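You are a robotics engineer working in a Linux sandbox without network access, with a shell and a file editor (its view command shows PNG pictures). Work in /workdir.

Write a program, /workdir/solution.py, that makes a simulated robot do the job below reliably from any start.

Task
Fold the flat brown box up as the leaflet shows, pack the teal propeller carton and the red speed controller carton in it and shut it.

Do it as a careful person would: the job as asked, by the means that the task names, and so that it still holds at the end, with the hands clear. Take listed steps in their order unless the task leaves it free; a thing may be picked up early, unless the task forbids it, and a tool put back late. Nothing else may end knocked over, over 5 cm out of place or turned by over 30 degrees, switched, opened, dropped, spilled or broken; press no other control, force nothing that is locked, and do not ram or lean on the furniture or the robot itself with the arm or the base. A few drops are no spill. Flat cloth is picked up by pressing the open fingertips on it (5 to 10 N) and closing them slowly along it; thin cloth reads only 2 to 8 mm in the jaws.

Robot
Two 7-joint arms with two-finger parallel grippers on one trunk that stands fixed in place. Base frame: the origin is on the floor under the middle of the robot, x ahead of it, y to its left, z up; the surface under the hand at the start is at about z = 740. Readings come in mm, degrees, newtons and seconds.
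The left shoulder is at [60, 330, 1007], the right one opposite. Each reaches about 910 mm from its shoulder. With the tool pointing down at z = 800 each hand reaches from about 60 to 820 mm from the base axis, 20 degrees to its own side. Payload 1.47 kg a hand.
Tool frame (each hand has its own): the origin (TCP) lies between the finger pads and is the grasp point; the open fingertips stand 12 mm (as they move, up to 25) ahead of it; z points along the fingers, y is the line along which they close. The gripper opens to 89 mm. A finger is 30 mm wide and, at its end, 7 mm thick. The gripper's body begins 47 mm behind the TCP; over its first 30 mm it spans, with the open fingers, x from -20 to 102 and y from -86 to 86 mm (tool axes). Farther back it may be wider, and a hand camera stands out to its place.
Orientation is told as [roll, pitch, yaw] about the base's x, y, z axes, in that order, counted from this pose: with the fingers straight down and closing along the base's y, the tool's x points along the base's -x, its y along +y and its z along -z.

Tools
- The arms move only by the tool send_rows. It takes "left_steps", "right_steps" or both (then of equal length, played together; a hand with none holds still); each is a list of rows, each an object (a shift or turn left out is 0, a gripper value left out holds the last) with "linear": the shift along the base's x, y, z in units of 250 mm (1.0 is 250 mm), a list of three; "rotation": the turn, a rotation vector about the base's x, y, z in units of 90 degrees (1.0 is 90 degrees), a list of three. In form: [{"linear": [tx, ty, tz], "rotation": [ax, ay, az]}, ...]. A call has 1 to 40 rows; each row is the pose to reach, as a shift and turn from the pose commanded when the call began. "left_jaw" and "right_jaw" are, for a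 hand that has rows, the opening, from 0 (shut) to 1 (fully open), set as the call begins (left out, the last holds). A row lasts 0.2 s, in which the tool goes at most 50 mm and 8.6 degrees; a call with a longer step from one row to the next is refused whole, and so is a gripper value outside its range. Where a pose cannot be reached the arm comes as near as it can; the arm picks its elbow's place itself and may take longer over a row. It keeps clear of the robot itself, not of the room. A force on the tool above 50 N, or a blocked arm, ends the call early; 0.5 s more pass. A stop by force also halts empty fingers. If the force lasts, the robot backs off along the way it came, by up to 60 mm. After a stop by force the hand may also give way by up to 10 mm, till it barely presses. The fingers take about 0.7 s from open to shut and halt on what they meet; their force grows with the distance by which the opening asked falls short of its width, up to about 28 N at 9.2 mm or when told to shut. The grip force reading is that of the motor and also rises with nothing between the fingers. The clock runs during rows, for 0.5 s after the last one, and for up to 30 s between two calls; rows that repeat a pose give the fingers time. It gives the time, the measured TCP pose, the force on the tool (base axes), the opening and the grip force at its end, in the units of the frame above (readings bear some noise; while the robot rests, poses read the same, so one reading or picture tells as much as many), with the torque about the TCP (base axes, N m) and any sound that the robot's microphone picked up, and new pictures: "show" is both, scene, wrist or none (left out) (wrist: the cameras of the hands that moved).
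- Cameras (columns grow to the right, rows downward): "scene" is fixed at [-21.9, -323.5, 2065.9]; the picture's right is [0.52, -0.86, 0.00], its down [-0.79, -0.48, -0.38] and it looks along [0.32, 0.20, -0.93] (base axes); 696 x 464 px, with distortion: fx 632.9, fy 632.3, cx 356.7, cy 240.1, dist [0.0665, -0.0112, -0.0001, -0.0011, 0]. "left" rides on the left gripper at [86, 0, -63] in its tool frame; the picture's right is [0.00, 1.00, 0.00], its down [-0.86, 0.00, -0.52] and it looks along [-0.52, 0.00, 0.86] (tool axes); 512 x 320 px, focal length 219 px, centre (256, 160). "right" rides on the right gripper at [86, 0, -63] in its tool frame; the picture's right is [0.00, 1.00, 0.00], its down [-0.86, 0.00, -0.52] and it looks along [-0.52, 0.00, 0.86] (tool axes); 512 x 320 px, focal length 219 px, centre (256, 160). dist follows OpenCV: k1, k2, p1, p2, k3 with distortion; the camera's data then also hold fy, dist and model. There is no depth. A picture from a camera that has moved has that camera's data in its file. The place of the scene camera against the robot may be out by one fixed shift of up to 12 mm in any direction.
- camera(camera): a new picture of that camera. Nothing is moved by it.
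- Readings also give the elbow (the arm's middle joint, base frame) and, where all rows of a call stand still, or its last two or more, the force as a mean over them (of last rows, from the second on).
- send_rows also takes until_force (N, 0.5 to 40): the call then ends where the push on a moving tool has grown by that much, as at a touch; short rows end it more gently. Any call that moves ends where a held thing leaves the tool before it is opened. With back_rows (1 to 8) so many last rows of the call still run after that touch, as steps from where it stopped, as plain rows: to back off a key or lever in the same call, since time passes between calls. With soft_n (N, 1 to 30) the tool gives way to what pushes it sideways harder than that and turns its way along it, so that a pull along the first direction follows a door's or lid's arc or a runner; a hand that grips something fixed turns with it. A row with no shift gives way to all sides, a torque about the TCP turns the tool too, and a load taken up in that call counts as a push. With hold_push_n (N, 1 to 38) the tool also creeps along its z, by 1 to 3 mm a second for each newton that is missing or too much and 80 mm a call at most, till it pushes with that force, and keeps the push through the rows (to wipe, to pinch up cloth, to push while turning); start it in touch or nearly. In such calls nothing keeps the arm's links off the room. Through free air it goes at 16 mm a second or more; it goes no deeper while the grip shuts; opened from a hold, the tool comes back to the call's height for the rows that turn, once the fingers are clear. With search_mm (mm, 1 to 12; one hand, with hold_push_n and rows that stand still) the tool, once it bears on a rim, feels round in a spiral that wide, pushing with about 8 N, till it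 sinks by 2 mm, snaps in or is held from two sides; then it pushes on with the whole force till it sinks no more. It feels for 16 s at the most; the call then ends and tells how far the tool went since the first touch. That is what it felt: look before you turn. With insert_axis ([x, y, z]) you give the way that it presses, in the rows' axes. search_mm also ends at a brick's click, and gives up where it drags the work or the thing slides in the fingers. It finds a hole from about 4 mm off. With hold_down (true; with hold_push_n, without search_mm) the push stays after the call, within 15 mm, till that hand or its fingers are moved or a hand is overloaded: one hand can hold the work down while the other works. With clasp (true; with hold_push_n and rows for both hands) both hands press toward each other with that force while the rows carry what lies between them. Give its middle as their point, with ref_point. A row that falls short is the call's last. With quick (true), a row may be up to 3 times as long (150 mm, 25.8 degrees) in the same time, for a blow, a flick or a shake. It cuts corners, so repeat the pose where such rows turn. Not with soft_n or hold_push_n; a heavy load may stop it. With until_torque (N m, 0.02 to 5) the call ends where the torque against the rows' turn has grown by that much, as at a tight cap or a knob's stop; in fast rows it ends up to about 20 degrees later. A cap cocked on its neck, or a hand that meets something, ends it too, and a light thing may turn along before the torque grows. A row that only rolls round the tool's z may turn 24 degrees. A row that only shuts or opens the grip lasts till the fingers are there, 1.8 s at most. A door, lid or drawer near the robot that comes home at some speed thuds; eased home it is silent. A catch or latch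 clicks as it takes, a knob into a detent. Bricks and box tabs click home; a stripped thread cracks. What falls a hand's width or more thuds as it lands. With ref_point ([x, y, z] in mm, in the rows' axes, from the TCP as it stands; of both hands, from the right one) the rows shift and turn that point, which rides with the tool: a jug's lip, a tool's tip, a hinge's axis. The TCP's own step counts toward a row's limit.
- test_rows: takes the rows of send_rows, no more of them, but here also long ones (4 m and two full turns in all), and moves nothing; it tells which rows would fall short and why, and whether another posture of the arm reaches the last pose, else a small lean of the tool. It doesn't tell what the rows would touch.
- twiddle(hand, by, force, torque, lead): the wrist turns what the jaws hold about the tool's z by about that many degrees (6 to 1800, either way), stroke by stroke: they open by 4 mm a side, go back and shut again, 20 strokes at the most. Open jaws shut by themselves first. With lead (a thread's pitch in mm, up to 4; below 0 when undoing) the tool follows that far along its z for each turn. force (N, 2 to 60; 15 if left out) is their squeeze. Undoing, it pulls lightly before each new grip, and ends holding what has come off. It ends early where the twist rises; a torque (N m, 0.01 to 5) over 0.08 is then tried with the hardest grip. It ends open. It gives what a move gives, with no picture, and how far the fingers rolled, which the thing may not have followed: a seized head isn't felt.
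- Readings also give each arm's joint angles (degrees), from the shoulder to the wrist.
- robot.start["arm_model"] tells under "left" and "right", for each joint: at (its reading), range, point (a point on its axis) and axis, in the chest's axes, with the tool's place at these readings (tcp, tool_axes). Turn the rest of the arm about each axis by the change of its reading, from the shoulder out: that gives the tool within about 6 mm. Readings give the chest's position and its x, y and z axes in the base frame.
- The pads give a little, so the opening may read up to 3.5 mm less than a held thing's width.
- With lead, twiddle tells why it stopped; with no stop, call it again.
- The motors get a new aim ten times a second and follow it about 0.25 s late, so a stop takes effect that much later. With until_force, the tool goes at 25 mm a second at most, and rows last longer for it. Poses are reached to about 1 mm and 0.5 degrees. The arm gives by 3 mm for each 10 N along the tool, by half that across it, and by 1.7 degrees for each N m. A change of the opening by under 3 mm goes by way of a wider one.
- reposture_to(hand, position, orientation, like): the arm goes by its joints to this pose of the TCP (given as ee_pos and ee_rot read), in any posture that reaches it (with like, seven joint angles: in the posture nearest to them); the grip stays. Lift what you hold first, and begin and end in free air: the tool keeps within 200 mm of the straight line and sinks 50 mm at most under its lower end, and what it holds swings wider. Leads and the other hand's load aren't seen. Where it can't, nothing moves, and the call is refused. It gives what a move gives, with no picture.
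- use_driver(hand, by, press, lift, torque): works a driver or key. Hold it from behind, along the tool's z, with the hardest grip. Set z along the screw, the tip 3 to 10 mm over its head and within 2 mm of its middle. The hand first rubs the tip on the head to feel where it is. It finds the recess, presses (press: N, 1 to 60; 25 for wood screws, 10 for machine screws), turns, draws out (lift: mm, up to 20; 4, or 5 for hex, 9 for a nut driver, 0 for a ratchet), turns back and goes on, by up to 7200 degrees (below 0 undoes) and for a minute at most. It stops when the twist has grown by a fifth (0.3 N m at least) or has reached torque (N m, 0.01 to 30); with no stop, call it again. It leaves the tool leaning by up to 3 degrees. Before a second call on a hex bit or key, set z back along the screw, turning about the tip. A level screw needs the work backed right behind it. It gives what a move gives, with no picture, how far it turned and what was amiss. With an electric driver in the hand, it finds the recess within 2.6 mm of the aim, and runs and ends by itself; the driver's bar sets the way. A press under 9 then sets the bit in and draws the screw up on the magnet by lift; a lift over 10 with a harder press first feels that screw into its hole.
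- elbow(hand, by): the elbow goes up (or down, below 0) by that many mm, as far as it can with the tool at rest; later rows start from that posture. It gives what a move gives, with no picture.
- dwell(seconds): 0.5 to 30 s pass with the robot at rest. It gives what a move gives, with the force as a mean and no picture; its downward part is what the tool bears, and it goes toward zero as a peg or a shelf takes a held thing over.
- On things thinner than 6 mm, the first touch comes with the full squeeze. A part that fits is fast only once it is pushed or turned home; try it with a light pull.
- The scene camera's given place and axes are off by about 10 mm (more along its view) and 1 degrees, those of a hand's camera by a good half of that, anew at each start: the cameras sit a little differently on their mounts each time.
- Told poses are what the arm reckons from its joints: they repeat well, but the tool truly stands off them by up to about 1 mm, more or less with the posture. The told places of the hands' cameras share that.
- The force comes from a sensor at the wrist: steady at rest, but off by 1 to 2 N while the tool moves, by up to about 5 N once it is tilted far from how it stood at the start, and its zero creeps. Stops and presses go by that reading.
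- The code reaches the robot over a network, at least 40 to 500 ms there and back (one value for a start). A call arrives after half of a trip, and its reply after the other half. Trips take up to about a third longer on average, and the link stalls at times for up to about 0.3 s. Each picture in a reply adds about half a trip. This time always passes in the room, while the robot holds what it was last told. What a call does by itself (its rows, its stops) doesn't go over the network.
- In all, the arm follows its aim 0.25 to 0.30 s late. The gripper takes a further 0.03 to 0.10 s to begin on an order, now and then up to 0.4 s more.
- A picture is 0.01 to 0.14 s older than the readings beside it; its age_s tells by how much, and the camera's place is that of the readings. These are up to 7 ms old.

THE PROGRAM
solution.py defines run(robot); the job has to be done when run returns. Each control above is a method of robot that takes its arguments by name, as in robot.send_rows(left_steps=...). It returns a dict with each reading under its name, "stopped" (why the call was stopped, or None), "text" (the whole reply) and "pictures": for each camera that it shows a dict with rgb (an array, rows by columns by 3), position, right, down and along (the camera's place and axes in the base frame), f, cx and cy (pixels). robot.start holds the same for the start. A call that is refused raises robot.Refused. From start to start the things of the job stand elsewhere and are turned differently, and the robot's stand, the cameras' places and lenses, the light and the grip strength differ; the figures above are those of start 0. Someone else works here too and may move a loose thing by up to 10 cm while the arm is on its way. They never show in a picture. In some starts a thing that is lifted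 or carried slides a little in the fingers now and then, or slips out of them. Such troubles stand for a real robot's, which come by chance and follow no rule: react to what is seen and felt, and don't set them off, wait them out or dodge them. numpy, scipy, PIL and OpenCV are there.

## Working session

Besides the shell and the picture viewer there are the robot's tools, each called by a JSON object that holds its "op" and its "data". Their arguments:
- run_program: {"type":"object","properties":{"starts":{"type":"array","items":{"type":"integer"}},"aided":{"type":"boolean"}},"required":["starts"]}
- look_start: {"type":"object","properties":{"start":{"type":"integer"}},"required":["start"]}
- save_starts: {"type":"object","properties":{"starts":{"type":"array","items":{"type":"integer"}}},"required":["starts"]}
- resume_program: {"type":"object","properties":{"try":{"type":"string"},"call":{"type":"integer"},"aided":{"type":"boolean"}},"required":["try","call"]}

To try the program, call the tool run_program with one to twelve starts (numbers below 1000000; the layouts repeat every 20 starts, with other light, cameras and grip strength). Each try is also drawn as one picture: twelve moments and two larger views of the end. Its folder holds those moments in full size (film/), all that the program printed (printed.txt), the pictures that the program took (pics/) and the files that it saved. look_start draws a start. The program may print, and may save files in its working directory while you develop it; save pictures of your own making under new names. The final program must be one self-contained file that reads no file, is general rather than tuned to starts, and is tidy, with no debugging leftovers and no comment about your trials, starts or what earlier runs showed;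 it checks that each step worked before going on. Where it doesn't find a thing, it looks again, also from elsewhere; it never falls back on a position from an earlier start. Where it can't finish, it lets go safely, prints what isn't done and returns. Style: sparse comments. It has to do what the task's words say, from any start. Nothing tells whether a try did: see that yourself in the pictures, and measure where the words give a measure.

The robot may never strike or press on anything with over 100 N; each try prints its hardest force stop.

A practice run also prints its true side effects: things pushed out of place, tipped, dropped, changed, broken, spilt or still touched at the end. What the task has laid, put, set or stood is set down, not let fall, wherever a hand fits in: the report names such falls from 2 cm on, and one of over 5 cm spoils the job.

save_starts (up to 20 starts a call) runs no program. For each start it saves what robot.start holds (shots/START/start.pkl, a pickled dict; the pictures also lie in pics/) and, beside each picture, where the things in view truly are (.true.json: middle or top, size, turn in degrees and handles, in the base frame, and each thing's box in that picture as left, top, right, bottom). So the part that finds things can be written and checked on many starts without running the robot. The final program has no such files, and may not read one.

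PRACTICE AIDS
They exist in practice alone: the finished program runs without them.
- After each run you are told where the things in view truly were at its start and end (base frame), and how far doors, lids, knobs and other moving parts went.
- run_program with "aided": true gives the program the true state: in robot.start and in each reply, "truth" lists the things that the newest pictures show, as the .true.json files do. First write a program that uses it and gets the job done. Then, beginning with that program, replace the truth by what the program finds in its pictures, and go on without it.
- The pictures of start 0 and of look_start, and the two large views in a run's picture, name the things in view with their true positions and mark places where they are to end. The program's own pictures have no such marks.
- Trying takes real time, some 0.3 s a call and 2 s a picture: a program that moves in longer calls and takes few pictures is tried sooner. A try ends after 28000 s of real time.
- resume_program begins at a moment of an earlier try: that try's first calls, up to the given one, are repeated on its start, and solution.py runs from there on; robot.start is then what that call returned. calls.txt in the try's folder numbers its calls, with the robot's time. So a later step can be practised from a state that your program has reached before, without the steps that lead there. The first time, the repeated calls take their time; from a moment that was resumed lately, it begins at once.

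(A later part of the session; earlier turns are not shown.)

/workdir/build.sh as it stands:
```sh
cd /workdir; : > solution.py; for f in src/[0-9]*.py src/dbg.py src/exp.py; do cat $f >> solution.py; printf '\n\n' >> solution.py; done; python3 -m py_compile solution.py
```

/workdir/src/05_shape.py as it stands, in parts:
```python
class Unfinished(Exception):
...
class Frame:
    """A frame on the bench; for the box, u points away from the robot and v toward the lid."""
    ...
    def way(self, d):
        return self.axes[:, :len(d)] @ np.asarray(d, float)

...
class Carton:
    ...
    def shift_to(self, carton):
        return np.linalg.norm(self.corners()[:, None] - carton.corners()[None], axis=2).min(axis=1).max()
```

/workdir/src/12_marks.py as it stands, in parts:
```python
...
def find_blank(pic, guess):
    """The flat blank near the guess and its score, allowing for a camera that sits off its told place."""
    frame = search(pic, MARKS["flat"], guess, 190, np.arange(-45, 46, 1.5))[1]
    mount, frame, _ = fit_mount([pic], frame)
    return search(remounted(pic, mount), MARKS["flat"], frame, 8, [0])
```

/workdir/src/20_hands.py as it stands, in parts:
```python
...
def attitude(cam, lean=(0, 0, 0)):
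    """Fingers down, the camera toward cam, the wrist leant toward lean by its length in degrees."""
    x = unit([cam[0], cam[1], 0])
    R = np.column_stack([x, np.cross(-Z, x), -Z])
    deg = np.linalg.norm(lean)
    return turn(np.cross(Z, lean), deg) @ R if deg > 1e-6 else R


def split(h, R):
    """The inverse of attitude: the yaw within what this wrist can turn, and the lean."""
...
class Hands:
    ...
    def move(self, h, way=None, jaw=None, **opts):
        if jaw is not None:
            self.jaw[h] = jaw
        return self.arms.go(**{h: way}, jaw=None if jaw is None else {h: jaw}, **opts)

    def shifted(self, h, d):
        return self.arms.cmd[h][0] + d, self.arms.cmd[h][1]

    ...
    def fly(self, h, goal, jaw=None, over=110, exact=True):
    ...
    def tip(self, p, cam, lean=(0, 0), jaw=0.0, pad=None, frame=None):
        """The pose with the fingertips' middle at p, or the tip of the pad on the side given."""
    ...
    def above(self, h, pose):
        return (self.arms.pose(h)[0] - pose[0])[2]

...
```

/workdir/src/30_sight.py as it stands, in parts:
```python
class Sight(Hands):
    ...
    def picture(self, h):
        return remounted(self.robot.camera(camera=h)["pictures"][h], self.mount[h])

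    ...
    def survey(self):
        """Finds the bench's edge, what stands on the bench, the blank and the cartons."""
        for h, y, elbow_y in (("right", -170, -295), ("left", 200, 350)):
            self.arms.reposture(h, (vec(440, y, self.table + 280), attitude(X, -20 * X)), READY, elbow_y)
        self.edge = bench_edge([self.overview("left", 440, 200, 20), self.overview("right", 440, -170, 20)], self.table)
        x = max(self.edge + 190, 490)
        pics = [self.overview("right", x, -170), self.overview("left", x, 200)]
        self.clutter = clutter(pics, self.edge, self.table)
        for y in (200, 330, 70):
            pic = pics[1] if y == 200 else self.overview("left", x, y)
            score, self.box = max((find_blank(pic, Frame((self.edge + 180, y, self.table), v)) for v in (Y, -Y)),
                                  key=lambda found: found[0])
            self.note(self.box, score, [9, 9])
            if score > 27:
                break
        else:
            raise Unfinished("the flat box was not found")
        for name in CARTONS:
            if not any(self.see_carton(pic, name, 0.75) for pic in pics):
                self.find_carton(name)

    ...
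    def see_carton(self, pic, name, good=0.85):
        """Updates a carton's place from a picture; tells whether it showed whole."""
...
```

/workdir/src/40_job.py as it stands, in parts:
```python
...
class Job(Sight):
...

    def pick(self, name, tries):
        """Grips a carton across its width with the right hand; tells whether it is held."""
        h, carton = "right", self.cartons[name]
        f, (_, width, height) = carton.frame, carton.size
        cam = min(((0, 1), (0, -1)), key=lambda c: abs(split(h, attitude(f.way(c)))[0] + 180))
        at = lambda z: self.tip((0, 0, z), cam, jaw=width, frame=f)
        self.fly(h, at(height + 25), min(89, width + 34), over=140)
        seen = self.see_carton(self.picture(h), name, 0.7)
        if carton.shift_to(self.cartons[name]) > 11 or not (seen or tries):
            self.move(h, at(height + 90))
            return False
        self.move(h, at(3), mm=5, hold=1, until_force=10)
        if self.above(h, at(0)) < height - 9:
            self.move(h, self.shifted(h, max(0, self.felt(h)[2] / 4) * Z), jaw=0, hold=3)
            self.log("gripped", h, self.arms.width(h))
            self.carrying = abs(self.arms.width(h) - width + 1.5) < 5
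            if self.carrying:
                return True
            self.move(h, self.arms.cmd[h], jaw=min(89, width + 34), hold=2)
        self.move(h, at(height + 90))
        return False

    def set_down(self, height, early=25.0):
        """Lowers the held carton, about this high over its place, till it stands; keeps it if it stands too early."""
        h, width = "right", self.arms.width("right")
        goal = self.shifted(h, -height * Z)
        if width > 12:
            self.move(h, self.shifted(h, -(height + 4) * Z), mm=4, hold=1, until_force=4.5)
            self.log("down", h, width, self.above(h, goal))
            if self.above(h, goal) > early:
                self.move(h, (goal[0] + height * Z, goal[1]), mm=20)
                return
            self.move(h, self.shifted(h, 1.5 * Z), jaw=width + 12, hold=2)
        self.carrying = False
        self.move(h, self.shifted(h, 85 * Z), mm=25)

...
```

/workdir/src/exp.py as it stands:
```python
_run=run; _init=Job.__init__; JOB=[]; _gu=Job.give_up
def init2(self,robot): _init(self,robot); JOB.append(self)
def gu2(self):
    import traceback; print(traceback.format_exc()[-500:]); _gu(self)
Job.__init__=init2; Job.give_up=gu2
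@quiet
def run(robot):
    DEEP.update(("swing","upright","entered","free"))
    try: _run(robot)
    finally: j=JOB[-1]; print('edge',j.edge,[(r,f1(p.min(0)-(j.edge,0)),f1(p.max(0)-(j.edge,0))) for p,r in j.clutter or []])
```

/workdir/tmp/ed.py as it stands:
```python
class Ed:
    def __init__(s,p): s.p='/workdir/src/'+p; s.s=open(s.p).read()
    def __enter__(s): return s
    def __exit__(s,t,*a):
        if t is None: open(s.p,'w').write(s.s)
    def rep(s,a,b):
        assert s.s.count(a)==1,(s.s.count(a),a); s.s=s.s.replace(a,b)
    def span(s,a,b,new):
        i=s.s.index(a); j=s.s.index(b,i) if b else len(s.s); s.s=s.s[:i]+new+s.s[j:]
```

View /workdir/tmp/a.png

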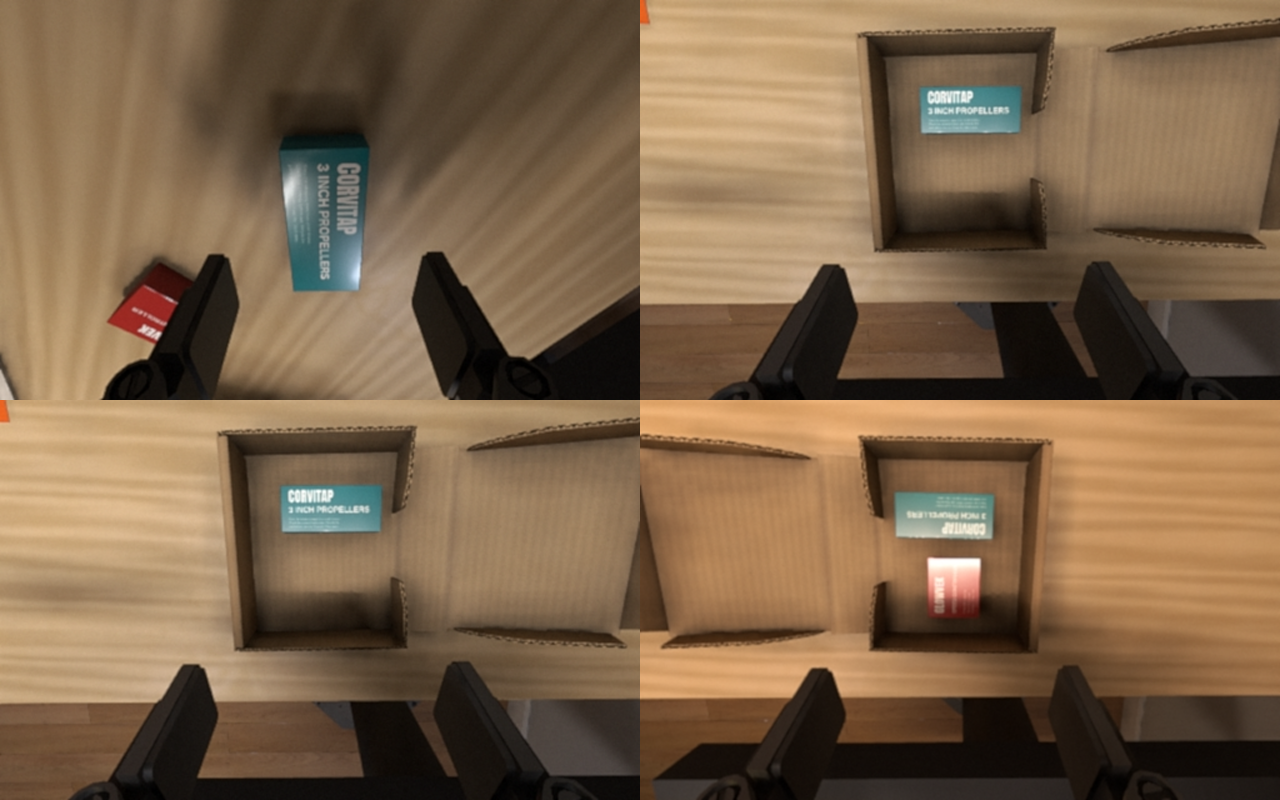

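```bash
cd /workdir; cat > tmp/e1.py <<'E'
import sys; sys.path.insert(0,'/workdir/tmp')
from ed import Ed
with Ed('30_sight.py') as e:
    e.span('''            score, self.box = max((find_blank''','''        else:
            raise Unfinished("the flat box was not found")''','''            (rival, _), (score, self.box) = sorted((find_blank(pic, Frame((self.edge + 180, y, self.table), v)) for v in (Y, -Y)),
                                                   key=lambda found: found[0])
            self.note(self.box, score, [9, rival])
            if score > max(22, 1.25 * rival):
                break
''')
with Ed('40_job.py') as e:
    e.span('''    def pick(self''','''        self.move(h, at(3), mm=5''','''    def over(self, carton, z):
        """The right hand's pose for gripping a carton across its width, with the fingertips at height z."""
        f = carton.frame
        cam = min(((0, 1), (0, -1)), key=lambda c: abs(split("right", attitude(f.way(c)))[0] + 180))
        return self.tip((0, 0, z), cam, jaw=carton.size[1], frame=f)

    def pick(self, name, tries):
        """Grips a carton with the right hand, after a last look from just above it; tells whether it is held."""
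        h = "right"
        for _ in range(3):
            carton = self.cartons[name]
            _, width, height = carton.size
            hover = self.over(carton, height + 25)
            self.fly(h, hover, min(89, width + 34), over=140)
            seen = self.see_carton(self.picture(h), name, 0.7)
            still = carton.shift_to(self.cartons[name]) < 20 and self.cartons[name].size == carton.size
            if still:
                break
        if not still or not (seen or tries):
            self.move(h, self.shifted(h, 65 * Z))
            return False
        frame = self.cartons[name].frame
        at = lambda z: self.tip((0, 0, z), (0, np.sign(frame.axes[:, 1] @ hover[1][:, 0])), jaw=width, frame=frame)
        self.move(h, at(height + 12), mm=12)
''')
    e.rep('''            self.move(h, self.shifted(h, -(height + 4) * Z), mm=4, hold=1, until_force=4.5)
            self.log("down", h, width, self.above(h, goal))
''','''            for force in (4.5, 9):
                self.move(h, (goal[0] - 4 * Z, goal[1]), mm=4, hold=1, until_force=force)
                self.log("down", h, width, self.above(h, goal))
                if not 3 < self.above(h, goal) <= early:
                    break
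''')
E
python3 tmp/e1.py; python3 - <<'E'
import re
s=open('/workdir/src/40_job.py').read()
i=s.index('    def over(self'); j=s.index('    def pick(self')
s=s[:i]+s[j:]
s=s.replace('''            _, width, height = carton.size
            hover = self.over(carton, height + 25)
            self.fly(h, hover, min(89, width + 34), over=140)
''','''            f, (_, width, height) = carton.frame, carton.size
            cam = min((f.way((0, s)) for s in (1, -1)), key=lambda c: abs(split(h, attitude(c))[0] + 180))
            at = lambda z: self.tip((0, 0, z), (0, f.axes[:, 1] @ cam), jaw=width, frame=f)
            self.fly(h, at(height + 25), min(89, width + 34), over=140)
''').replace('''        frame = self.cartons[name].frame
        at = lambda z: self.tip((0, 0, z), (0, np.sign(frame.axes[:, 1] @ hover[1][:, 0])), jaw=width, frame=frame)
''','''        f = self.cartons[name].frame
''')
open('/workdir/src/40_job.py','w').write(s)
E
grep -n -A32 'def pick' src/40_job.py; bash build.sh
```

```text
379:    def pick(self, name, tries):
380-        """Grips a carton with the right hand, after a last look from just above it; tells whether it is held."""
381-        h = "right"
382-        for _ in range(3):
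383-            carton = self.cartons[name]
384-            f, (_, width, height) = carton.frame, carton.size
385-            cam = min((f.way((0, s)) for s in (1, -1)), key=lambda c: abs(split(h, attitude(c))[0] + 180))
386-            at = lambda z: self.tip((0, 0, z), (0, f.axes[:, 1] @ cam), jaw=width, frame=f)
387-            self.fly(h, at(height + 25), min(89, width + 34), over=140)
388-            seen = self.see_carton(self.picture(h), name, 0.7)
389-            still = carton.shift_to(self.cartons[name]) < 20 and self.cartons[name].size == carton.size
390-            if still:
391-                break
392-        if not still or not (seen or tries):
393-            self.move(h, self.shifted(h, 65 * Z))
394-            return False
395-        f = self.cartons[name].frame
396-        self.move(h, at(height + 12), mm=12)
397-        self.move(h, at(3), mm=5, hold=1, until_force=10)
398-        if self.above(h, at(0)) < height - 9:
399-            self.move(h, self.shifted(h, max(0, self.felt(h)[2] / 4) * Z), jaw=0, hold=3)
400-            self.log("gripped", h, self.arms.width(h))
401-            self.carrying = abs(self.arms.width(h) - width + 1.5) < 5
402-            if self.carrying:
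403-                return True
404-            self.move(h, self.arms.cmd[h], jaw=min(89, width + 34), hold=2)
405-        self.move(h, at(height + 90))
406-        return False
407-
408-    def set_down(self, height, early=25.0):
409-        """Lowers the held carton, about this high over its place, till it stands; keeps it if it stands too early."""
410-        h, width = "right", self.arms.width("right")
411-        goal = self.shifted(h, -height * Z)
```

```bash
cd /workdir; cat > tmp/e1.py <<'E'
import sys; sys.path.insert(0,'/workdir/tmp')
from ed import Ed
with Ed('40_job.py') as e:
    e.rep('''            still = carton.shift_to(self.cartons[name]) < 20 and self.cartons[name].size == carton.size
''','''            now = self.cartons[name]
            still = now.size == carton.size and carton.shift_to(now) < 20 and abs(now.frame.axes[:, 1] @ cam) > 0.9
''')
    e.rep('''        f = self.cartons[name].frame
        self.move(h, at(height + 12)''','''        f = now.frame
        self.move(h, at(height + 12)''')
E
python3 tmp/e1.py; bash build.sh
```

```text
(no output)
```

{"op": "run_program", "data": {"starts": [30,34,20,23,24,25], "aided": true}}

```text
start 30: the program ran to its end; ended at 756 s after 428 calls; force stops 0; side effects: none; picture: runs/056_start30/film.png
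truly, at the start (base frame, mm): flat brown box middle [530.0, 288.0, 742.0], turned -13.0 degrees; teal propeller carton middle [407.0, -48.0, 750.0], turned -139.0 degrees; flat brown box inside top [530.0, 290.0, 743.0], turned -13.0 degrees; red speed controller carton middle [522.0, -82.0, 750.0], turned 107.0 degrees; flat brown box left side middle [422.0, 313.0, 742.0], turned to 0.0 degrees (shut 90.0, open 0.0); flat brown box left back ear middle [445.0, 411.0, 741.0], turned to 0.0 degrees (shut 90.0, open 0.0); flat brown box left front ear middle [399.0, 213.0, 742.0], turned to -0.0 degrees (shut 90.0, open 0.0); flat brown box inner wall middle [495.0, 136.0, 742.0], turned to 0.0 degrees (shut 90.0, open 0.0); flat brown box back wall middle [553.0, 387.0, 742.0], turned to 0.1 degrees (shut 90.0, open 0.0); flat brown box wall top middle [501.0, 162.0, 742.0], turned to 0.0 degrees (shut 90.0, open 0.0); flat brown box front wall middle [507.0, 190.0, 742.0], turned to -0.0 degrees (shut 90.0, open 0.0); flat brown box left lid wing middle [477.0, 506.0, 742.0], turned to -0.0 degrees (shut 90.0, open 0.0); flat brown box lid middle [574.0, 481.0, 742.0], turned to 0.2 degrees (shut 90.0, open 0.0); flat brown box right front ear middle [615.0, 164.0, 742.0], turned to -0.0 degrees (shut 90.0, open 0.0); flat brown box right side middle [638.0, 263.0, 742.0], turned to 0.0 degrees (shut 90.0, open 0.0); flat brown box right back ear middle [661.0, 362.0, 741.0], turned to 0.0 degrees (shut 90.0, open 0.0)
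truly, at the end (base frame, mm): flat brown box middle [497.0, 92.0, 741.0], turned -1.0 degrees; teal propeller carton middle [528.0, 96.0, 753.0], turned 89.0 degrees; flat brown box inside top [497.0, 93.0, 743.0], turned -1.0 degrees; red speed controller carton middle [462.0, 91.0, 753.0], turned 179.0 degrees; flat brown box wall top middle [496.0, 18.0, 791.0], turned to 79.6 degrees (shut 90.0, open 0.0); flat brown box left side middle [410.0, 93.0, 766.0], turned to 88.7 degrees (shut 90.0, open 0.0); flat brown box lid flap middle [500.0, 362.0, 788.0], turned to 72.2 degrees (shut 90.0, open 0.0); flat brown box right lid wing middle [579.0, 287.0, 777.0], turned to 94.0 degrees (shut 90.0, open 0.0); flat brown box lid middle [499.0, 288.0, 758.0], turned to -0.3 degrees (shut 90.0, open 0.0); flat brown box left lid wing middle [418.0, 289.0, 777.0], turned to 93.6 degrees (shut 90.0, open 0.0); flat brown box left front ear middle [438.0, 19.0, 767.0], turned to 89.6 degrees (shut 90.0, open 0.0); flat brown box left back ear middle [438.0, 163.0, 767.0], turned to 94.3 degrees (shut 90.0, open 0.0); flat brown box inner wall middle [496.0, 22.0, 768.0], turned to 99.4 degrees (shut 90.0, open 0.0); flat brown box front wall middle [496.0, 15.0, 766.0], turned to 89.5 degrees (shut 90.0, open 0.0); flat brown box back wall middle [498.0, 193.0, 745.0], turned to 8.2 degrees (shut 90.0, open 0.0); flat brown box right back ear middle [557.0, 163.0, 767.0], turned to 93.4 degrees (shut 90.0, open 0.0)
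truly, parts that move: flat brown box left side turns from 90 (shut) to 0 (open) degrees: 0 at the start, 0 to 150.9 on the way, 88.7 at the end; flat brown box left back ear turns from 90 (shut) to 0 (open) degrees: 0 at the start, -41.6 to 172.1 on the way, 94.3 at the end; flat brown box left front ear turns from 90 (shut) to 0 (open) degrees: -0 at the start, -41.7 to 172.1 on the way, 89.6 at the end; flat brown box inner wall turns from 90 (shut) to 0 (open) degrees: 0 at the start, 0 to 124.4 on the way, 99.4 at the end; flat brown box back wall turns from 90 (shut) to 0 (open) degrees: 0.1 at the start, -0 to 85.5 on the way, 8.2 at the end; flat brown box wall top turns from 90 (shut) to 0 (open) degrees: 0 at the start, 0 to 80.9 on the way, 79.6 at the end; flat brown box front wall turns from 90 (shut) to 0 (open) degrees: -0 at the start, -0.2 to 91.6 on the way, 89.5 at the end; flat brown box left lid wing turns from 90 (shut) to 0 (open) degrees: -0 at the start, -0 to 171.8 on the way, 93.6 at the end

start 34: the program ran to its end; ended at 102 s after 72 calls; force stops 0; side effects: none; picture: runs/056_start34/film.png
truly, at the start (base frame, mm): flat brown box middle [394.0, 178.0, 741.0], turned 24.0 degrees; teal propeller carton middle [321.0, -86.0, 750.0], turned -62.0 degrees; flat brown box inside top [393.0, 180.0, 743.0], turned 24.0 degrees; red speed controller carton middle [534.0, -105.0, 750.0], turned -101.0 degrees; box leaflet middle [686.0, 23.0, 873.0], turned -93.0 degrees; flat brown box inner wall middle [459.0, 35.0, 741.0], turned to -0.0 degrees (shut 90.0, open 0.0); flat brown box back wall middle [352.0, 270.0, 741.0], turned to -0.0 degrees (shut 90.0, open 0.0); flat brown box right side middle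 [495.0, 224.0, 741.0], turned to -0.0 degrees (shut 90.0, open 0.0); flat brown box wall top middle [447.0, 60.0, 741.0], turned to -0.0 degrees (shut 90.0, open 0.0); flat brown box right back ear middle [454.0, 315.0, 741.0], turned to 0.0 degrees (shut 90.0, open 0.0); flat brown box front wall middle [436.0, 86.0, 741.0], turned to -0.0 degrees (shut 90.0, open 0.0); flat brown box left side middle [293.0, 132.0, 741.0], turned to 0.0 degrees (shut 90.0, open 0.0); flat brown box right front ear middle [537.0, 130.0, 741.0], turned to -0.0 degrees (shut 90.0, open 0.0); flat brown box left back ear middle [251.0, 224.0, 741.0], turned to 0.0 degrees (shut 90.0, open 0.0); flat brown box left front ear middle [335.0, 39.0, 741.0], turned to -0.0 degrees (shut 90.0, open 0.0); flat brown box lid middle [313.0, 358.0, 741.0], turned to -0.0 degrees (shut 90.0, open 0.0)
truly, at the end (base frame, mm): flat brown box middle [370.0, 172.0, 742.0], turned 19.0 degrees; teal propeller carton middle [381.0, -294.0, 750.0], turned -62.0 degrees; flat brown box inside top [370.0, 173.0, 743.0], turned 19.0 degrees; red speed controller carton middle [422.0, -175.0, 750.0], turned -101.0 degrees; flat brown box left lid wing middle [210.0, 328.0, 741.0], turned to 0.0 degrees (shut 90.0, open 0.0); flat brown box left back ear middle [233.0, 231.0, 742.0], turned to 0.0 degrees (shut 90.0, open 0.0); flat brown box lid middle [306.0, 358.0, 742.0], turned to 0.0 degrees (shut 90.0, open 0.0); flat brown box lid flap middle [276.0, 444.0, 742.0], turned to 0.0 degrees (shut 90.0, open 0.0); flat brown box back wall middle [337.0, 267.0, 742.0], turned to -0.0 degrees (shut 90.0, open 0.0); flat brown box left side middle [265.0, 135.0, 742.0], turned to 0.0 degrees (shut 90.0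, open 0.0); flat brown box right lid wing middle [400.0, 394.0, 742.0], turned to 0.0 degrees (shut 90.0, open 0.0); flat brown box right back ear middle [442.0, 303.0, 742.0], turned to 0.0 degrees (shut 90.0, open 0.0); flat brown box left front ear middle [299.0, 38.0, 742.0], turned to 0.0 degrees (shut 90.0, open 0.0); flat brown box inner wall middle [421.0, 23.0, 742.0], turned to -0.0 degrees (shut 90.0, open 0.0); flat brown box right side middle [475.0, 208.0, 742.0], turned to -0.0 degrees (shut 90.0, open 0.0); flat brown box wall top middle [412.0, 49.0, 742.0], turned to -0.0 degrees (shut 90.0, open 0.0)
truly, parts that move: flat brown box inner wall turns from 90 (shut) to 0 (open) degrees: -0 at the start, -0 to -0 on the way, -0 at the end; flat brown box back wall turns from 90 (shut) to 0 (open) degrees: -0 at the start, -0 to -0 on the way, -0 at the end; flat brown box right side turns from 90 (shut) to 0 (open) degrees: -0 at the start, -0 to -0 on the way, -0 at the end; flat brown box wall top turns from 90 (shut) to 0 (open) degrees: -0 at the start, -0 to -0 on the way, -0 at the end; flat brown box right back ear turns from 90 (shut) to 0 (open) degrees: 0 at the start, 0 to 0 on the way, 0 at the end; flat brown box front wall turns from 90 (shut) to 0 (open) degrees: -0 at the start, -0 to -0 on the way, 0 at the end; flat brown box left side turns from 90 (shut) to 0 (open) degrees: 0 at the start, 0 to 0 on the way, 0 at the end; flat brown box right front ear turns from 90 (shut) to 0 (open) degrees: -0 at the start, -0 to -0 on the way, 0 at the end

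start 20: the program ran to its end; ended at 773 s after 416 calls; force stops 0; side effects: spares box is still touched; picture: runs/056_start20/film.png
truly, at the start (base frame, mm): flat brown box middle [351.0, 137.0, 741.0], turned 180.0 degrees; teal propeller carton middle [636.0, -337.0, 750.0], turned -108.0 degrees; flat brown box inside top [351.0, 136.0, 743.0], turned 180.0 degrees; red speed controller carton middle [369.0, -232.0, 750.0], turned 106.0 degrees; flat brown box back wall middle [350.0, 36.0, 741.0], turned to -0.0 degrees (shut 90.0, open 0.0); flat brown box left side middle [462.0, 136.0, 741.0], turned to 0.0 degrees (shut 90.0, open 0.0); flat brown box left back ear middle [461.0, 36.0, 741.0], turned to 0.0 degrees (shut 90.0, open 0.0); flat brown box lid flap middle [348.0, -151.0, 741.0], turned to 0.0 degrees (shut 90.0, open 0.0); flat brown box front wall middle [352.0, 239.0, 741.0], turned to -0.0 degrees (shut 90.0, open 0.0); flat brown box right side middle [240.0, 138.0, 741.0], turned to -0.0 degrees (shut 90.0, open 0.0); flat brown box right back ear middle [239.0, 38.0, 741.0], turned to 0.0 degrees (shut 90.0, open 0.0); flat brown box left front ear middle [463.0, 239.0, 741.0], turned to -0.0 degrees (shut 90.0, open 0.0); flat brown box wall top middle [352.0, 266.0, 741.0], turned to -0.0 degrees (shut 90.0, open 0.0); flat brown box left lid wing middle [450.0, -64.0, 741.0], turned to 0.0 degrees (shut 90.0, open 0.0); flat brown box lid middle [349.0, -60.0, 741.0], turned to 0.0 degrees (shut 90.0, open 0.0); flat brown box inner wall middle [352.0, 294.0, 741.0], turned to 0.0 degrees (shut 90.0, open 0.0)
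truly, at the end (base frame, mm): flat brown box middle [228.0, 307.0, 741.0], turned 180.0 degrees; teal propeller carton middle [714.0, -322.0, 750.0], turned -108.0 degrees; flat brown box inside top [228.0, 305.0, 743.0], turned 180.0 degrees; red speed controller carton middle [415.0, -262.0, 750.0], turned 106.0 degrees; flat brown box left lid wing middle [307.0, 112.0, 786.0], turned to 93.6 degrees (shut 90.0, open 0.0); box leaflet middle [518.0, 350.0, 873.0], turned -126.0 degrees; flat brown box left back ear middle [287.0, 235.0, 767.0], turned to 93.8 degrees (shut 90.0, open 0.0); flat brown box lid middle [227.0, 112.0, 767.0], turned to -2.0 degrees (shut 90.0, open 0.0); flat brown box lid flap middle [226.0, 39.0, 800.0], turned to 70.6 degrees (shut 90.0, open 0.0); flat brown box back wall middle [227.0, 206.0, 747.0], turned to 13.2 degrees (shut 90.0, open 0.0); flat brown box left side middle [315.0, 306.0, 766.0], turned to 88.6 degrees (shut 90.0, open 0.0); flat brown box right lid wing middle [145.0, 113.0, 786.0], turned to 91.0 degrees (shut 90.0, open 0.0); flat brown box left front ear middle [287.0, 380.0, 767.0], turned to 89.6 degrees (shut 90.0, open 0.0); flat brown box right back ear middle [169.0, 236.0, 765.0], turned to 94.3 degrees (shut 90.0, open 0.0); flat brown box wall top middle [229.0, 380.0, 791.0], turned to 78.1 degrees (shut 90.0, open 0.0); flat brown box front wall middle [229.0, 384.0, 766.0], turned to 89.6 degrees (shut 90.0, open 0.0)
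truly, parts that move: flat brown box back wall turns from 90 (shut) to 0 (open) degrees: -0 at the start, -0 to 87.1 on the way, 13.2 at the end; flat brown box left side turns from 90 (shut) to 0 (open) degrees: 0 at the start, 0 to 160.2 on the way, 88.6 at the end; flat brown box left back ear turns from 90 (shut) to 0 (open) degrees: 0 at the start, -75.4 to 172.1 on the way, 93.8 at the end; flat brown box lid flap turns from 90 (shut) to 0 (open) degrees: 0 at the start, -0.3 to 135 on the way, 70.6 at the end; flat brown box front wall turns from 90 (shut) to 0 (open) degrees: -0 at the start, -0.2 to 91.6 on the way, 89.6 at the end; flat brown box right side turns from 90 (shut) to 0 (open) degrees: -0 at the start, -0.1 to 160.5 on the way, 91.1 at the end; flat brown box right back ear turns from 90 (shut) to 0 (open) degrees: 0 at the start, -76.4 to 172.1 on the way, 94.3 at the end; flat brown box left front ear turns from 90 (shut) to 0 (open) degrees: -0 at the start, -75.4 to 172.1 on the way, 89.6 at the end

start 23: the program ran to its end; ended at 935 s after 522 calls; force stops 1, the hardest at 50 N; side effects: none; picture: runs/056_start23/film.png
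truly, at the start (base frame, mm): flat brown box middle [540.0, 258.0, 741.0], turned 156.0 degrees; teal propeller carton middle [591.0, -155.0, 750.0], turned 140.0 degrees; flat brown box inside top [540.0, 256.0, 743.0], turned 156.0 degrees; red speed controller carton middle [476.0, -171.0, 750.0], turned 8.0 degrees; flat brown box lid flap middle [423.0, -6.0, 741.0], turned to 0.0 degrees (shut 90.0, open 0.0); flat brown box right back ear middle [398.0, 211.0, 741.0], turned to 0.0 degrees (shut 90.0, open 0.0); flat brown box back wall middle [499.0, 165.0, 741.0], turned to -0.0 degrees (shut 90.0, open 0.0); flat brown box right side middle [439.0, 303.0, 741.0], turned to 0.0 degrees (shut 90.0, open 0.0); flat brown box right lid wing middle [367.0, 116.0, 741.0], turned to 0.0 degrees (shut 90.0, open 0.0); flat brown box lid middle [460.0, 77.0, 741.0], turned to 0.0 degrees (shut 90.0, open 0.0); flat brown box left lid wing middle [551.0, 34.0, 741.0], turned to 0.0 degrees (shut 90.0, open 0.0); flat brown box right front ear middle [481.0, 396.0, 741.0], turned to -0.0 degrees (shut 90.0, open 0.0); flat brown box left back ear middle [601.0, 120.0, 741.0], turned to 0.0 degrees (shut 90.0, open 0.0); flat brown box front wall middle [582.0, 350.0, 741.0], turned to -0.0 degrees (shut 90.0, open 0.0); flat brown box left side middle [642.0, 212.0, 741.0], turned to 0.0 degrees (shut 90.0, open 0.0); flat brown box wall top middle [593.0, 376.0, 741.0], turned to -0.0 degrees (shut 90.0, open 0.0)
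truly, at the end (base frame, mm): flat brown box middle [475.0, 184.0, 741.0], turned -180.0 degrees; flat brown box inside top [475.0, 183.0, 743.0], turned -180.0 degrees; flat brown box back wall middle [475.0, 107.0, 766.0], turned to 87.5 degrees (shut 90.0, open 0.0); flat brown box right back ear middle [415.0, 111.0, 766.0], turned to 89.8 degrees (shut 90.0, open 0.0); flat brown box left back ear middle [534.0, 112.0, 766.0], turned to 91.0 degrees (shut 90.0, open 0.0); flat brown box lid middle [475.0, 177.0, 791.0], turned to 91.8 degrees (shut 90.0, open 0.0); flat brown box left lid wing middle [556.0, 181.0, 773.0], turned to 93.0 degrees (shut 90.0, open 0.0); flat brown box right lid wing middle [394.0, 181.0, 773.0], turned to 93.5 degrees (shut 90.0, open 0.0); flat brown box wall top middle [475.0, 258.0, 791.0], turned to 77.8 degrees (shut 90.0, open 0.0); flat brown box left side middle [562.0, 184.0, 766.0], turned to 89.1 degrees (shut 90.0, open 0.0); flat brown box right side middle [388.0, 184.0, 766.0], turned to 89.1 degrees (shut 90.0, open 0.0); flat brown box front wall middle [475.0, 261.0, 766.0], turned to 89.6 degrees (shut 90.0, open 0.0); flat brown box right front ear middle [417.0, 258.0, 766.0], turned to 89.6 degrees (shut 90.0, open 0.0); flat brown box inner wall middle [475.0, 254.0, 768.0], turned to 101.2 degrees (shut 90.0, open 0.0); flat brown box lid flap middle [475.0, 250.0, 772.0], turned to 87.8 degrees (shut 90.0, open 0.0); flat brown box left front ear middle [532.0, 258.0, 766.0], turned to 89.6 degrees (shut 90.0, open 0.0)
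truly, parts that move: flat brown box lid flap turns from 90 (shut) to 0 (open) degrees: 0 at the start, -0.5 to 134.2 on the way, 87.8 at the end; flat brown box right back ear turns from 90 (shut) to 0 (open) degrees: 0 at the start, -34.1 to 172.1 on the way, 89.8 at the end; flat brown box back wall turns from 90 (shut) to 0 (open) degrees: -0 at the start, -0 to 90.6 on the way, 87.5 at the end; flat brown box right side turns from 90 (shut) to 0 (open) degrees: 0 at the start, -0.7 to 149.5 on the way, 89.1 at the end; flat brown box right lid wing turns from 90 (shut) to 0 (open) degrees: 0 at the start, -0.1 to 172 on the way, 93.5 at the end; flat brown box lid turns from 90 (shut) to 0 (open) degrees: 0 at the start, -0.6 to 91.8 on the way, 91.8 at the end; flat brown box left lid wing turns from 90 (shut) to 0 (open) degrees: 0 at the start, 0 to 171.7 on the way, 93 at the end; flat brown box right front ear turns from 90 (shut) to 0 (open) degrees: -0 at the start, -34.2 to 172.1 on the way, 89.6 at the end

start 24: the program ran to its end; ended at 660 s after 355 calls; force stops 0; side effects: none; picture: runs/056_start24/film.png
truly, at the start (base frame, mm): flat brown box middle [411.0, 163.0, 741.0], turned 7.0 degrees; teal propeller carton middle [511.0, -212.0, 750.0], turned -48.0 degrees; flat brown box inside top [411.0, 165.0, 743.0], turned 7.0 degrees; red speed controller carton middle [391.0, -289.0, 750.0], turned 107.0 degrees; flat brown box back wall middle [400.0, 264.0, 741.0], turned to -0.0 degrees (shut 90.0, open 0.0); flat brown box right back ear middle [510.0, 276.0, 741.0], turned to 0.0 degrees (shut 90.0, open 0.0); flat brown box right side middle [522.0, 176.0, 741.0], turned to 0.0 degrees (shut 90.0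, open 0.0); flat brown box lid middle [389.0, 359.0, 741.0], turned to 0.0 degrees (shut 90.0, open 0.0); flat brown box right lid wing middle [488.0, 374.0, 741.0], turned to 0.0 degrees (shut 90.0, open 0.0); flat brown box front wall middle [423.0, 63.0, 741.0], turned to -0.0 degrees (shut 90.0, open 0.0); flat brown box right front ear middle [533.0, 74.0, 741.0], turned to -0.0 degrees (shut 90.0, open 0.0); flat brown box left back ear middle [289.0, 251.0, 741.0], turned to 0.0 degrees (shut 90.0, open 0.0); flat brown box left side middle [301.0, 150.0, 741.0], turned to 0.0 degrees (shut 90.0, open 0.0); flat brown box wall top middle [426.0, 35.0, 741.0], turned to -0.0 degrees (shut 90.0, open 0.0); flat brown box left lid wing middle [288.0, 351.0, 741.0], turned to 0.0 degrees (shut 90.0, open 0.0); flat brown box inner wall middle [429.0, 8.0, 741.0], turned to -0.0 degrees (shut 90.0, open 0.0)
truly, at the end (base frame, mm): flat brown box middle [397.0, 93.0, 741.0], turned -1.0 degrees; teal propeller carton middle [511.0, -212.0, 750.0], turned -48.0 degrees; flat brown box inside top [397.0, 95.0, 743.0], turned -1.0 degrees; red speed controller carton middle [391.0, -289.0, 750.0], turned 107.0 degrees; flat brown box left lid wing middle [299.0, 293.0, 764.0], turned to 0.3 degrees (shut 90.0, open 0.0); flat brown box right lid wing middle [481.0, 287.0, 782.0], turned to 93.5 degrees (shut 90.0, open 0.0); flat brown box lid middle [400.0, 288.0, 764.0], turned to -0.2 degrees (shut 90.0, open 0.0); flat brown box lid flap middle [401.0, 374.0, 789.0], turned to 30.0 degrees (shut 90.0, open 0.0); flat brown box right back ear middle [457.0, 163.0, 767.0], turned to 94.2 degrees (shut 90.0, open 0.0); flat brown box left back ear middle [338.0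, 165.0, 767.0], turned to 93.7 degrees (shut 90.0, open 0.0); flat brown box back wall middle [398.0, 194.0, 746.0], turned to 10.6 degrees (shut 90.0, open 0.0); flat brown box right side middle [484.0, 92.0, 766.0], turned to 88.7 degrees (shut 90.0, open 0.0); flat brown box left side middle [310.0, 94.0, 766.0], turned to 88.7 degrees (shut 90.0, open 0.0); flat brown box wall top middle [396.0, 19.0, 791.0], turned to 79.9 degrees (shut 90.0, open 0.0); flat brown box inner wall middle [396.0, 23.0, 768.0], turned to 99.1 degrees (shut 90.0, open 0.0); flat brown box front wall middle [396.0, 16.0, 766.0], turned to 89.5 degrees (shut 90.0, open 0.0)
truly, parts that move: flat brown box back wall turns from 90 (shut) to 0 (open) degrees: -0 at the start, -0 to 87.5 on the way, 10.6 at the end; flat brown box right back ear turns from 90 (shut) to 0 (open) degrees: 0 at the start, -75.7 to 172.1 on the way, 94.2 at the end; flat brown box right side turns from 90 (shut) to 0 (open) degrees: 0 at the start, 0 to 160.3 on the way, 88.7 at the end; flat brown box lid turns from 90 (shut) to 0 (open) degrees: 0 at the start, -1.1 to 3.9 on the way, -0.2 at the end; flat brown box right lid wing turns from 90 (shut) to 0 (open) degrees: 0 at the start, 0 to 172 on the way, 93.5 at the end; flat brown box front wall turns from 90 (shut) to 0 (open) degrees: -0 at the start, -0.2 to 91 on the way, 89.5 at the end; flat brown box right front ear turns from 90 (shut) to 0 (open) degrees: -0 at the start, -75.7 to 172 on the way, 89.6 at the end; flat brown box left back ear turns from 90 (shut) to 0 (open) degrees: 0 at the start, -47.4 to 172.1 on the way, 93.7 at the end

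start 25: the program ran to its end; ended at 835 s after 467 calls; force stops 0; side effects: none; picture: runs/056_start25/film.png
truly, at the start (base frame, mm): flat brown box middle [624.0, 290.0, 741.0], turned -179.0 degrees; teal propeller carton middle [616.0, -267.0, 750.0], turned -167.0 degrees; flat brown box inside top [624.0, 288.0, 743.0], turned -179.0 degrees; red speed controller carton middle [628.0, -143.0, 750.0], turned -115.0 degrees; flat brown box right side middle [513.0, 288.0, 741.0], turned to 0.0 degrees (shut 90.0, open 0.0); flat brown box right back ear middle [515.0, 187.0, 741.0], turned to 0.0 degrees (shut 90.0, open 0.0); flat brown box right front ear middle [511.0, 390.0, 741.0], turned to -0.0 degrees (shut 90.0, open 0.0); flat brown box right lid wing middle [528.0, 87.0, 741.0], turned to 0.0 degrees (shut 90.0, open 0.0); flat brown box lid flap middle [630.0, 1.0, 741.0], turned to 0.0 degrees (shut 90.0, open 0.0); flat brown box back wall middle [626.0, 189.0, 741.0], turned to -0.0 degrees (shut 90.0, open 0.0); flat brown box front wall middle [622.0, 391.0, 741.0], turned to -0.0 degrees (shut 90.0, open 0.0); flat brown box wall top middle [621.0, 419.0, 741.0], turned to -0.0 degrees (shut 90.0, open 0.0)
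truly, at the end (base frame, mm): flat brown box middle [520.0, 140.0, 741.0], turned -179.0 degrees; flat brown box inside top [520.0, 138.0, 743.0], turned -179.0 degrees; flat brown box back wall middle [521.0, 63.0, 766.0], turned to 87.6 degrees (shut 90.0, open 0.0); flat brown box right back ear middle [462.0, 66.0, 766.0], turned to 90.3 degrees (shut 90.0, open 0.0); flat brown box left back ear middle [581.0, 69.0, 766.0], turned to 91.2 degrees (shut 90.0, open 0.0); flat brown box lid middle [520.0, 133.0, 791.0], turned to 91.8 degrees (shut 90.0, open 0.0); flat brown box right lid wing middle [439.0, 135.0, 773.0], turned to 93.7 degrees (shut 90.0, open 0.0); flat brown box left lid wing middle [601.0, 138.0, 773.0], turned to 93.5 degrees (shut 90.0, open 0.0); flat brown box right side middle [433.0, 138.0, 766.0], turned to 89.1 degrees (shut 90.0, open 0.0); flat brown box left side middle [607.0, 142.0, 766.0], turned to 89.1 degrees (shut 90.0, open 0.0); flat brown box wall top middle [518.0, 214.0, 791.0], turned to 78.6 degrees (shut 90.0, open 0.0); flat brown box lid flap middle [518.0, 205.0, 772.0], turned to 87.8 degrees (shut 90.0, open 0.0); flat brown box inner wall middle [518.0, 210.0, 768.0], turned to 100.4 degrees (shut 90.0, open 0.0); flat brown box right front ear middle [461.0, 212.0, 766.0], turned to 89.6 degrees (shut 90.0, open 0.0); flat brown box front wall middle [518.0, 217.0, 766.0], turned to 89.5 degrees (shut 90.0, open 0.0); flat brown box left front ear middle [576.0, 215.0, 766.0], turned to 89.6 degrees (shut 90.0, open 0.0)
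truly, parts that move: flat brown box right side turns from 90 (shut) to 0 (open) degrees: 0 at the start, -0.6 to 151.7 on the way, 89.1 at the end; flat brown box right back ear turns from 90 (shut) to 0 (open) degrees: 0 at the start, -44.1 to 172.1 on the way, 90.3 at the end; flat brown box right front ear turns from 90 (shut) to 0 (open) degrees: -0 at the start, -44.1 to 172 on the way, 89.6 at the end; flat brown box right lid wing turns from 90 (shut) to 0 (open) degrees: 0 at the start, 0 to 172 on the way, 93.7 at the end; flat brown box lid flap turns from 90 (shut) to 0 (open) degrees: 0 at the start, -0.9 to 136.3 on the way, 87.8 at the end; flat brown box back wall turns from 90 (shut) to 0 (open) degrees: -0 at the start, -0 to 90.7 on the way, 87.6 at the end; flat brown box front wall turns from 90 (shut) to 0 (open) degrees: -0 at the start, -0.2 to 91 on the way, 89.5 at the end; flat brown box wall top turns from 90 (shut) to 0 (open) degrees: -0 at the start, -0 to 81.1 on the way, 78.6 at the end
```

```bash
cd /workdir; python3 sum.py 6 | grep -v '^  File\|^Traceback\|^<run'
```

```text
== 056_start20 173 lines
20s place r [381.         160.94204395 740.        ]  [148.3 302.4 269.8] F [-0.3 0.2 -0.2]  box [-0.3 -2.6] 1 
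463s rolled l ['click', 'click']  [0.5 -39.9 120.7] F [-0.5 -0.0 -0.7]  box [0.7 -3.5] 0 
  ! 725s set_down ['the right wrist leant on something, up to 6 N'] stopped in row 12 (right hand): the force on the tool changed by as much as was asked; the
725s down r 39.2 28.4 stopped [32.8 8.4 34.3] F [-1.0 0.1 -0.3]  box [-154.8 -145.3] 3 1
   see 42 r open [268.5 306.9 -1.3] 6.0 [0.2 6.3] err [38.5 1.5 -0.9]
   see 43 r open [268.4 306.8 -1.3] 6.3 [0.3 6.2] err [38.5 1.4 -0.9]
   see 44 r open [395.3 151.1 -5.2] 4.5 [2.5 0.0] err [152.3 165.1 -4.7]
   see 45 r open [302.9 306.7 -1.0] 4.9 [0.0 5.5] err [74.1 0.1 -0.5]
   see 46 r open [396.9 159.0 -4.5] 5.1 [2.1 0.6] err [155.8 153.3 -4.1]
   see 47 r open [268.6 306.8 -1.6] 6.6 [0.2 5.9] err [37.6 1.8 -1.1]
Stopped: the box is not to be seen. Not done: pack the cartons, shut the lid.
edge 223.0 [(58, '[355.0 -225.0]', '[515.0 275.0]'), (25, '[285.0 360.0]', '[515.0 635.0]'), (25, '[325.0 400.0]', '[515.0 635.0]')]
{}{}
   {'repost': 3, 'gripped': 2, 'down': 3, 'shoved': 2, 'hold': 5, 'preload': 6, 'swept': 5, 'ear': 4, 'wedge': 12, 'flap': 1}
== 056_start23 207 lines
21s place r [474. 186. 740.]  [196.3 386.5 269.8] F [-0.2 0.4 0.2]  box [-8.4 9.3] 0 
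  ! 424s ear [] stopped in row 3 (left hand): the force on the tool passed its limit at 50 N (the readings are from after the stop); the commanded pose is now the measured one
537s rolled l ['click', 'click']  [0.3 -39.0 120.1] F [-0.3 -0.2 0.1] top=78 box [-0.2 -2.0] 1 
860s down r 49.2 6.1 stopped [-35.0 -0.2 12.0] F [-0.4 0.8 0.7]  box [-1.1 -1.2] 0 
862s down r 49.2 6.1 stopped [-35.2 -0.7 12.0] F [-0.4 0.4 1.2]  box [-0.1 -2.2] 0 
925s home l 1.7 stopped [0.0 -63.3 53.7] F [-0.4 -0.6 1.3] bw=88 lid=92 flap=88 box [-0.3 1.1] 0 
928s free l  [0.2 -63.6 110.9] F [-0.0 -0.5 0.0]  box [-0.3 1.1] 0 
The box is folded, packed and shut.
edge 376.0 [(58, '[385.0 -80.0]', '[510.0 440.0]')]
{'view': 616, 'set_down': 605, 'stand_by': 622, 'ear': 615, 'pack': 607}{}
   {'repost': 2, 'gripped': 4, 'down': 5, 'shoved': 4, 'hold': 6, 'preload': 8, 'swept': 7, 'ear': 4, 'wedge': 12, 'flap': 1}
== 056_start24 175 lines
18s place r [405.  95. 740.]  [43.5 -337.3 269.6] F [-0.1 0.1 -0.4]  box [-8.9 3.1] 1 
383s rolled r ['click', 'click']  [-1.0 -40.4 120.2] F [0.2 0.2 0.1]  box [0.6 -4.9] 0 
Stopped: a lid wing could not be folded up. Not done: fold the lid's wings and flap, pack the cartons, shut the lid.
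edge 217.0 [(58, '[400.0 -130.0]', '[515.0 270.0]'), (25, '[355.0 365.0]', '[515.0 635.0]'), (25, '[395.0 400.0]', '[515.0 635.0]')]
{}{}
   {'repost': 3, 'shoved': 2, 'hold': 4, 'preload': 9, 'swept': 7, 'ear': 4, 'wedge': 15, 'flap': 1}
== 056_start25 181 lines
21s place r [516. 142. 740.]  [-12.5 464.9 269.3] F [0.1 0.0 -0.1]  box [5.0 5.0] 0 
452s rolled l ['click', 'click']  [-0.5 -40.6 119.3] F [0.2 -0.8 0.1]  box [1.3 -4.8] 0 
826s home l 1.9 stopped [-0.1 -63.9 53.9] F [0.1 -0.9 1.4] bw=88 lid=92 flap=88 box [0.5 1.8] 0 
828s free l  [0.2 -64.3 112.0] F [0.2 -0.6 0.2]  box [0.5 1.8] 0 
The box is folded, packed and shut.
edge 418.0 [(58, '[390.0 -200.0]', '[510.0 340.0]')]
{'view': 617, 'set_down': 606, 'stand_by': 628, 'ear': 629, 'pack': 607}{'make_room': -347, 'set_down': -353, 'swing': -368}
   {'repost': 7, 'gripped': 3, 'down': 3, 'shoved': 2, 'hold': 6, 'preload': 6, 'swept': 5, 'ear': 4, 'wedge': 13, 'flap': 1}
== 056_start30 187 lines
18s place r [490.  95. 740.]  [94.6 -444.9 269.3] F [0.1 0.2 0.8]  box [-1.9 2.6] 0 
443s rolled r ['click', 'click']  [0.3 -40.1 119.8] F [-0.1 0.1 -0.2]  box [-0.0 -5.3] 0 
   see 47 l open [497.3 92.4 -3.2] 10.0 [2.5 3.5] err [8.5 0.2 -2.5]
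   see 49 l open [498.2 93.1 -2.9] 8.4 [1.9 3.6] err [8.6 2.3 -2.3]
Stopped: the box is not to be seen. Not done: shut the lid.
raceback (most recent call last):
edge 325.0 [(58, '[385.0 45.0]', '[510.0 460.0]')]
{}{}
   {'repost': 3, 'gripped': 4, 'down': 4, 'shoved': 2, 'hold': 4, 'preload': 6, 'swept': 5, 'ear': 4, 'wedge': 16, 'flap': 1}
== 056_start34 41 lines
   see 4 l flat teal 20.0 [333.4 -85.3] 0.97 err [12.4 0.7 2.1]
   see 4 l flat red 20.0 [547.0 -103.4] 0.98 err [13.0 1.6 0.6]
21s place r [399.  95. 740.]  [-54.1 -358.1 269.5] F [-0.0 -0.1 0.0]  box [-2.4 1.2] -1 
   see 5 r flat red 20.0 [547.4 -104.3] 0.96 err [13.4 0.7 -2.3]
  ! 96s shove ["left hand out of reach, approached as far as the arm can: row 12 (row 12: the arm would meet the robot's body; short by 20.0 mm and 0.0 degrees)"] 
  ! 96s shove [] stopped in row 1 (left hand): the arm was blocked (arm near the robot's body); the command
96s fly l [1.8, -38.5, -14.3, 179.1, -4.0, 63.1, 14.3] [166.66116535 328.16986053 776.5063297 ] stopped [-151.3 211.7 34.2] F [0.4 0.4 0.7]  box [-0.5
Stopped: the left hand did not get to its place. Not done: make room, raise the sides, turn the ears in, raise and lock the front wall, raise the back wall, fold the lid's wings and flap, pack the car
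~~^^^^^^^
edge 226.0 [(58, '[365.0 -235.0]', '[515.0 275.0]'), (25, '[285.0 470.0]', '[515.0 635.0]')]
{}{'pick': -346, 'make_room': -352, 'set_down': -356}
   {'repost': 2, 'gripped': 2, 'down': 2, 'shoved': 1}
```

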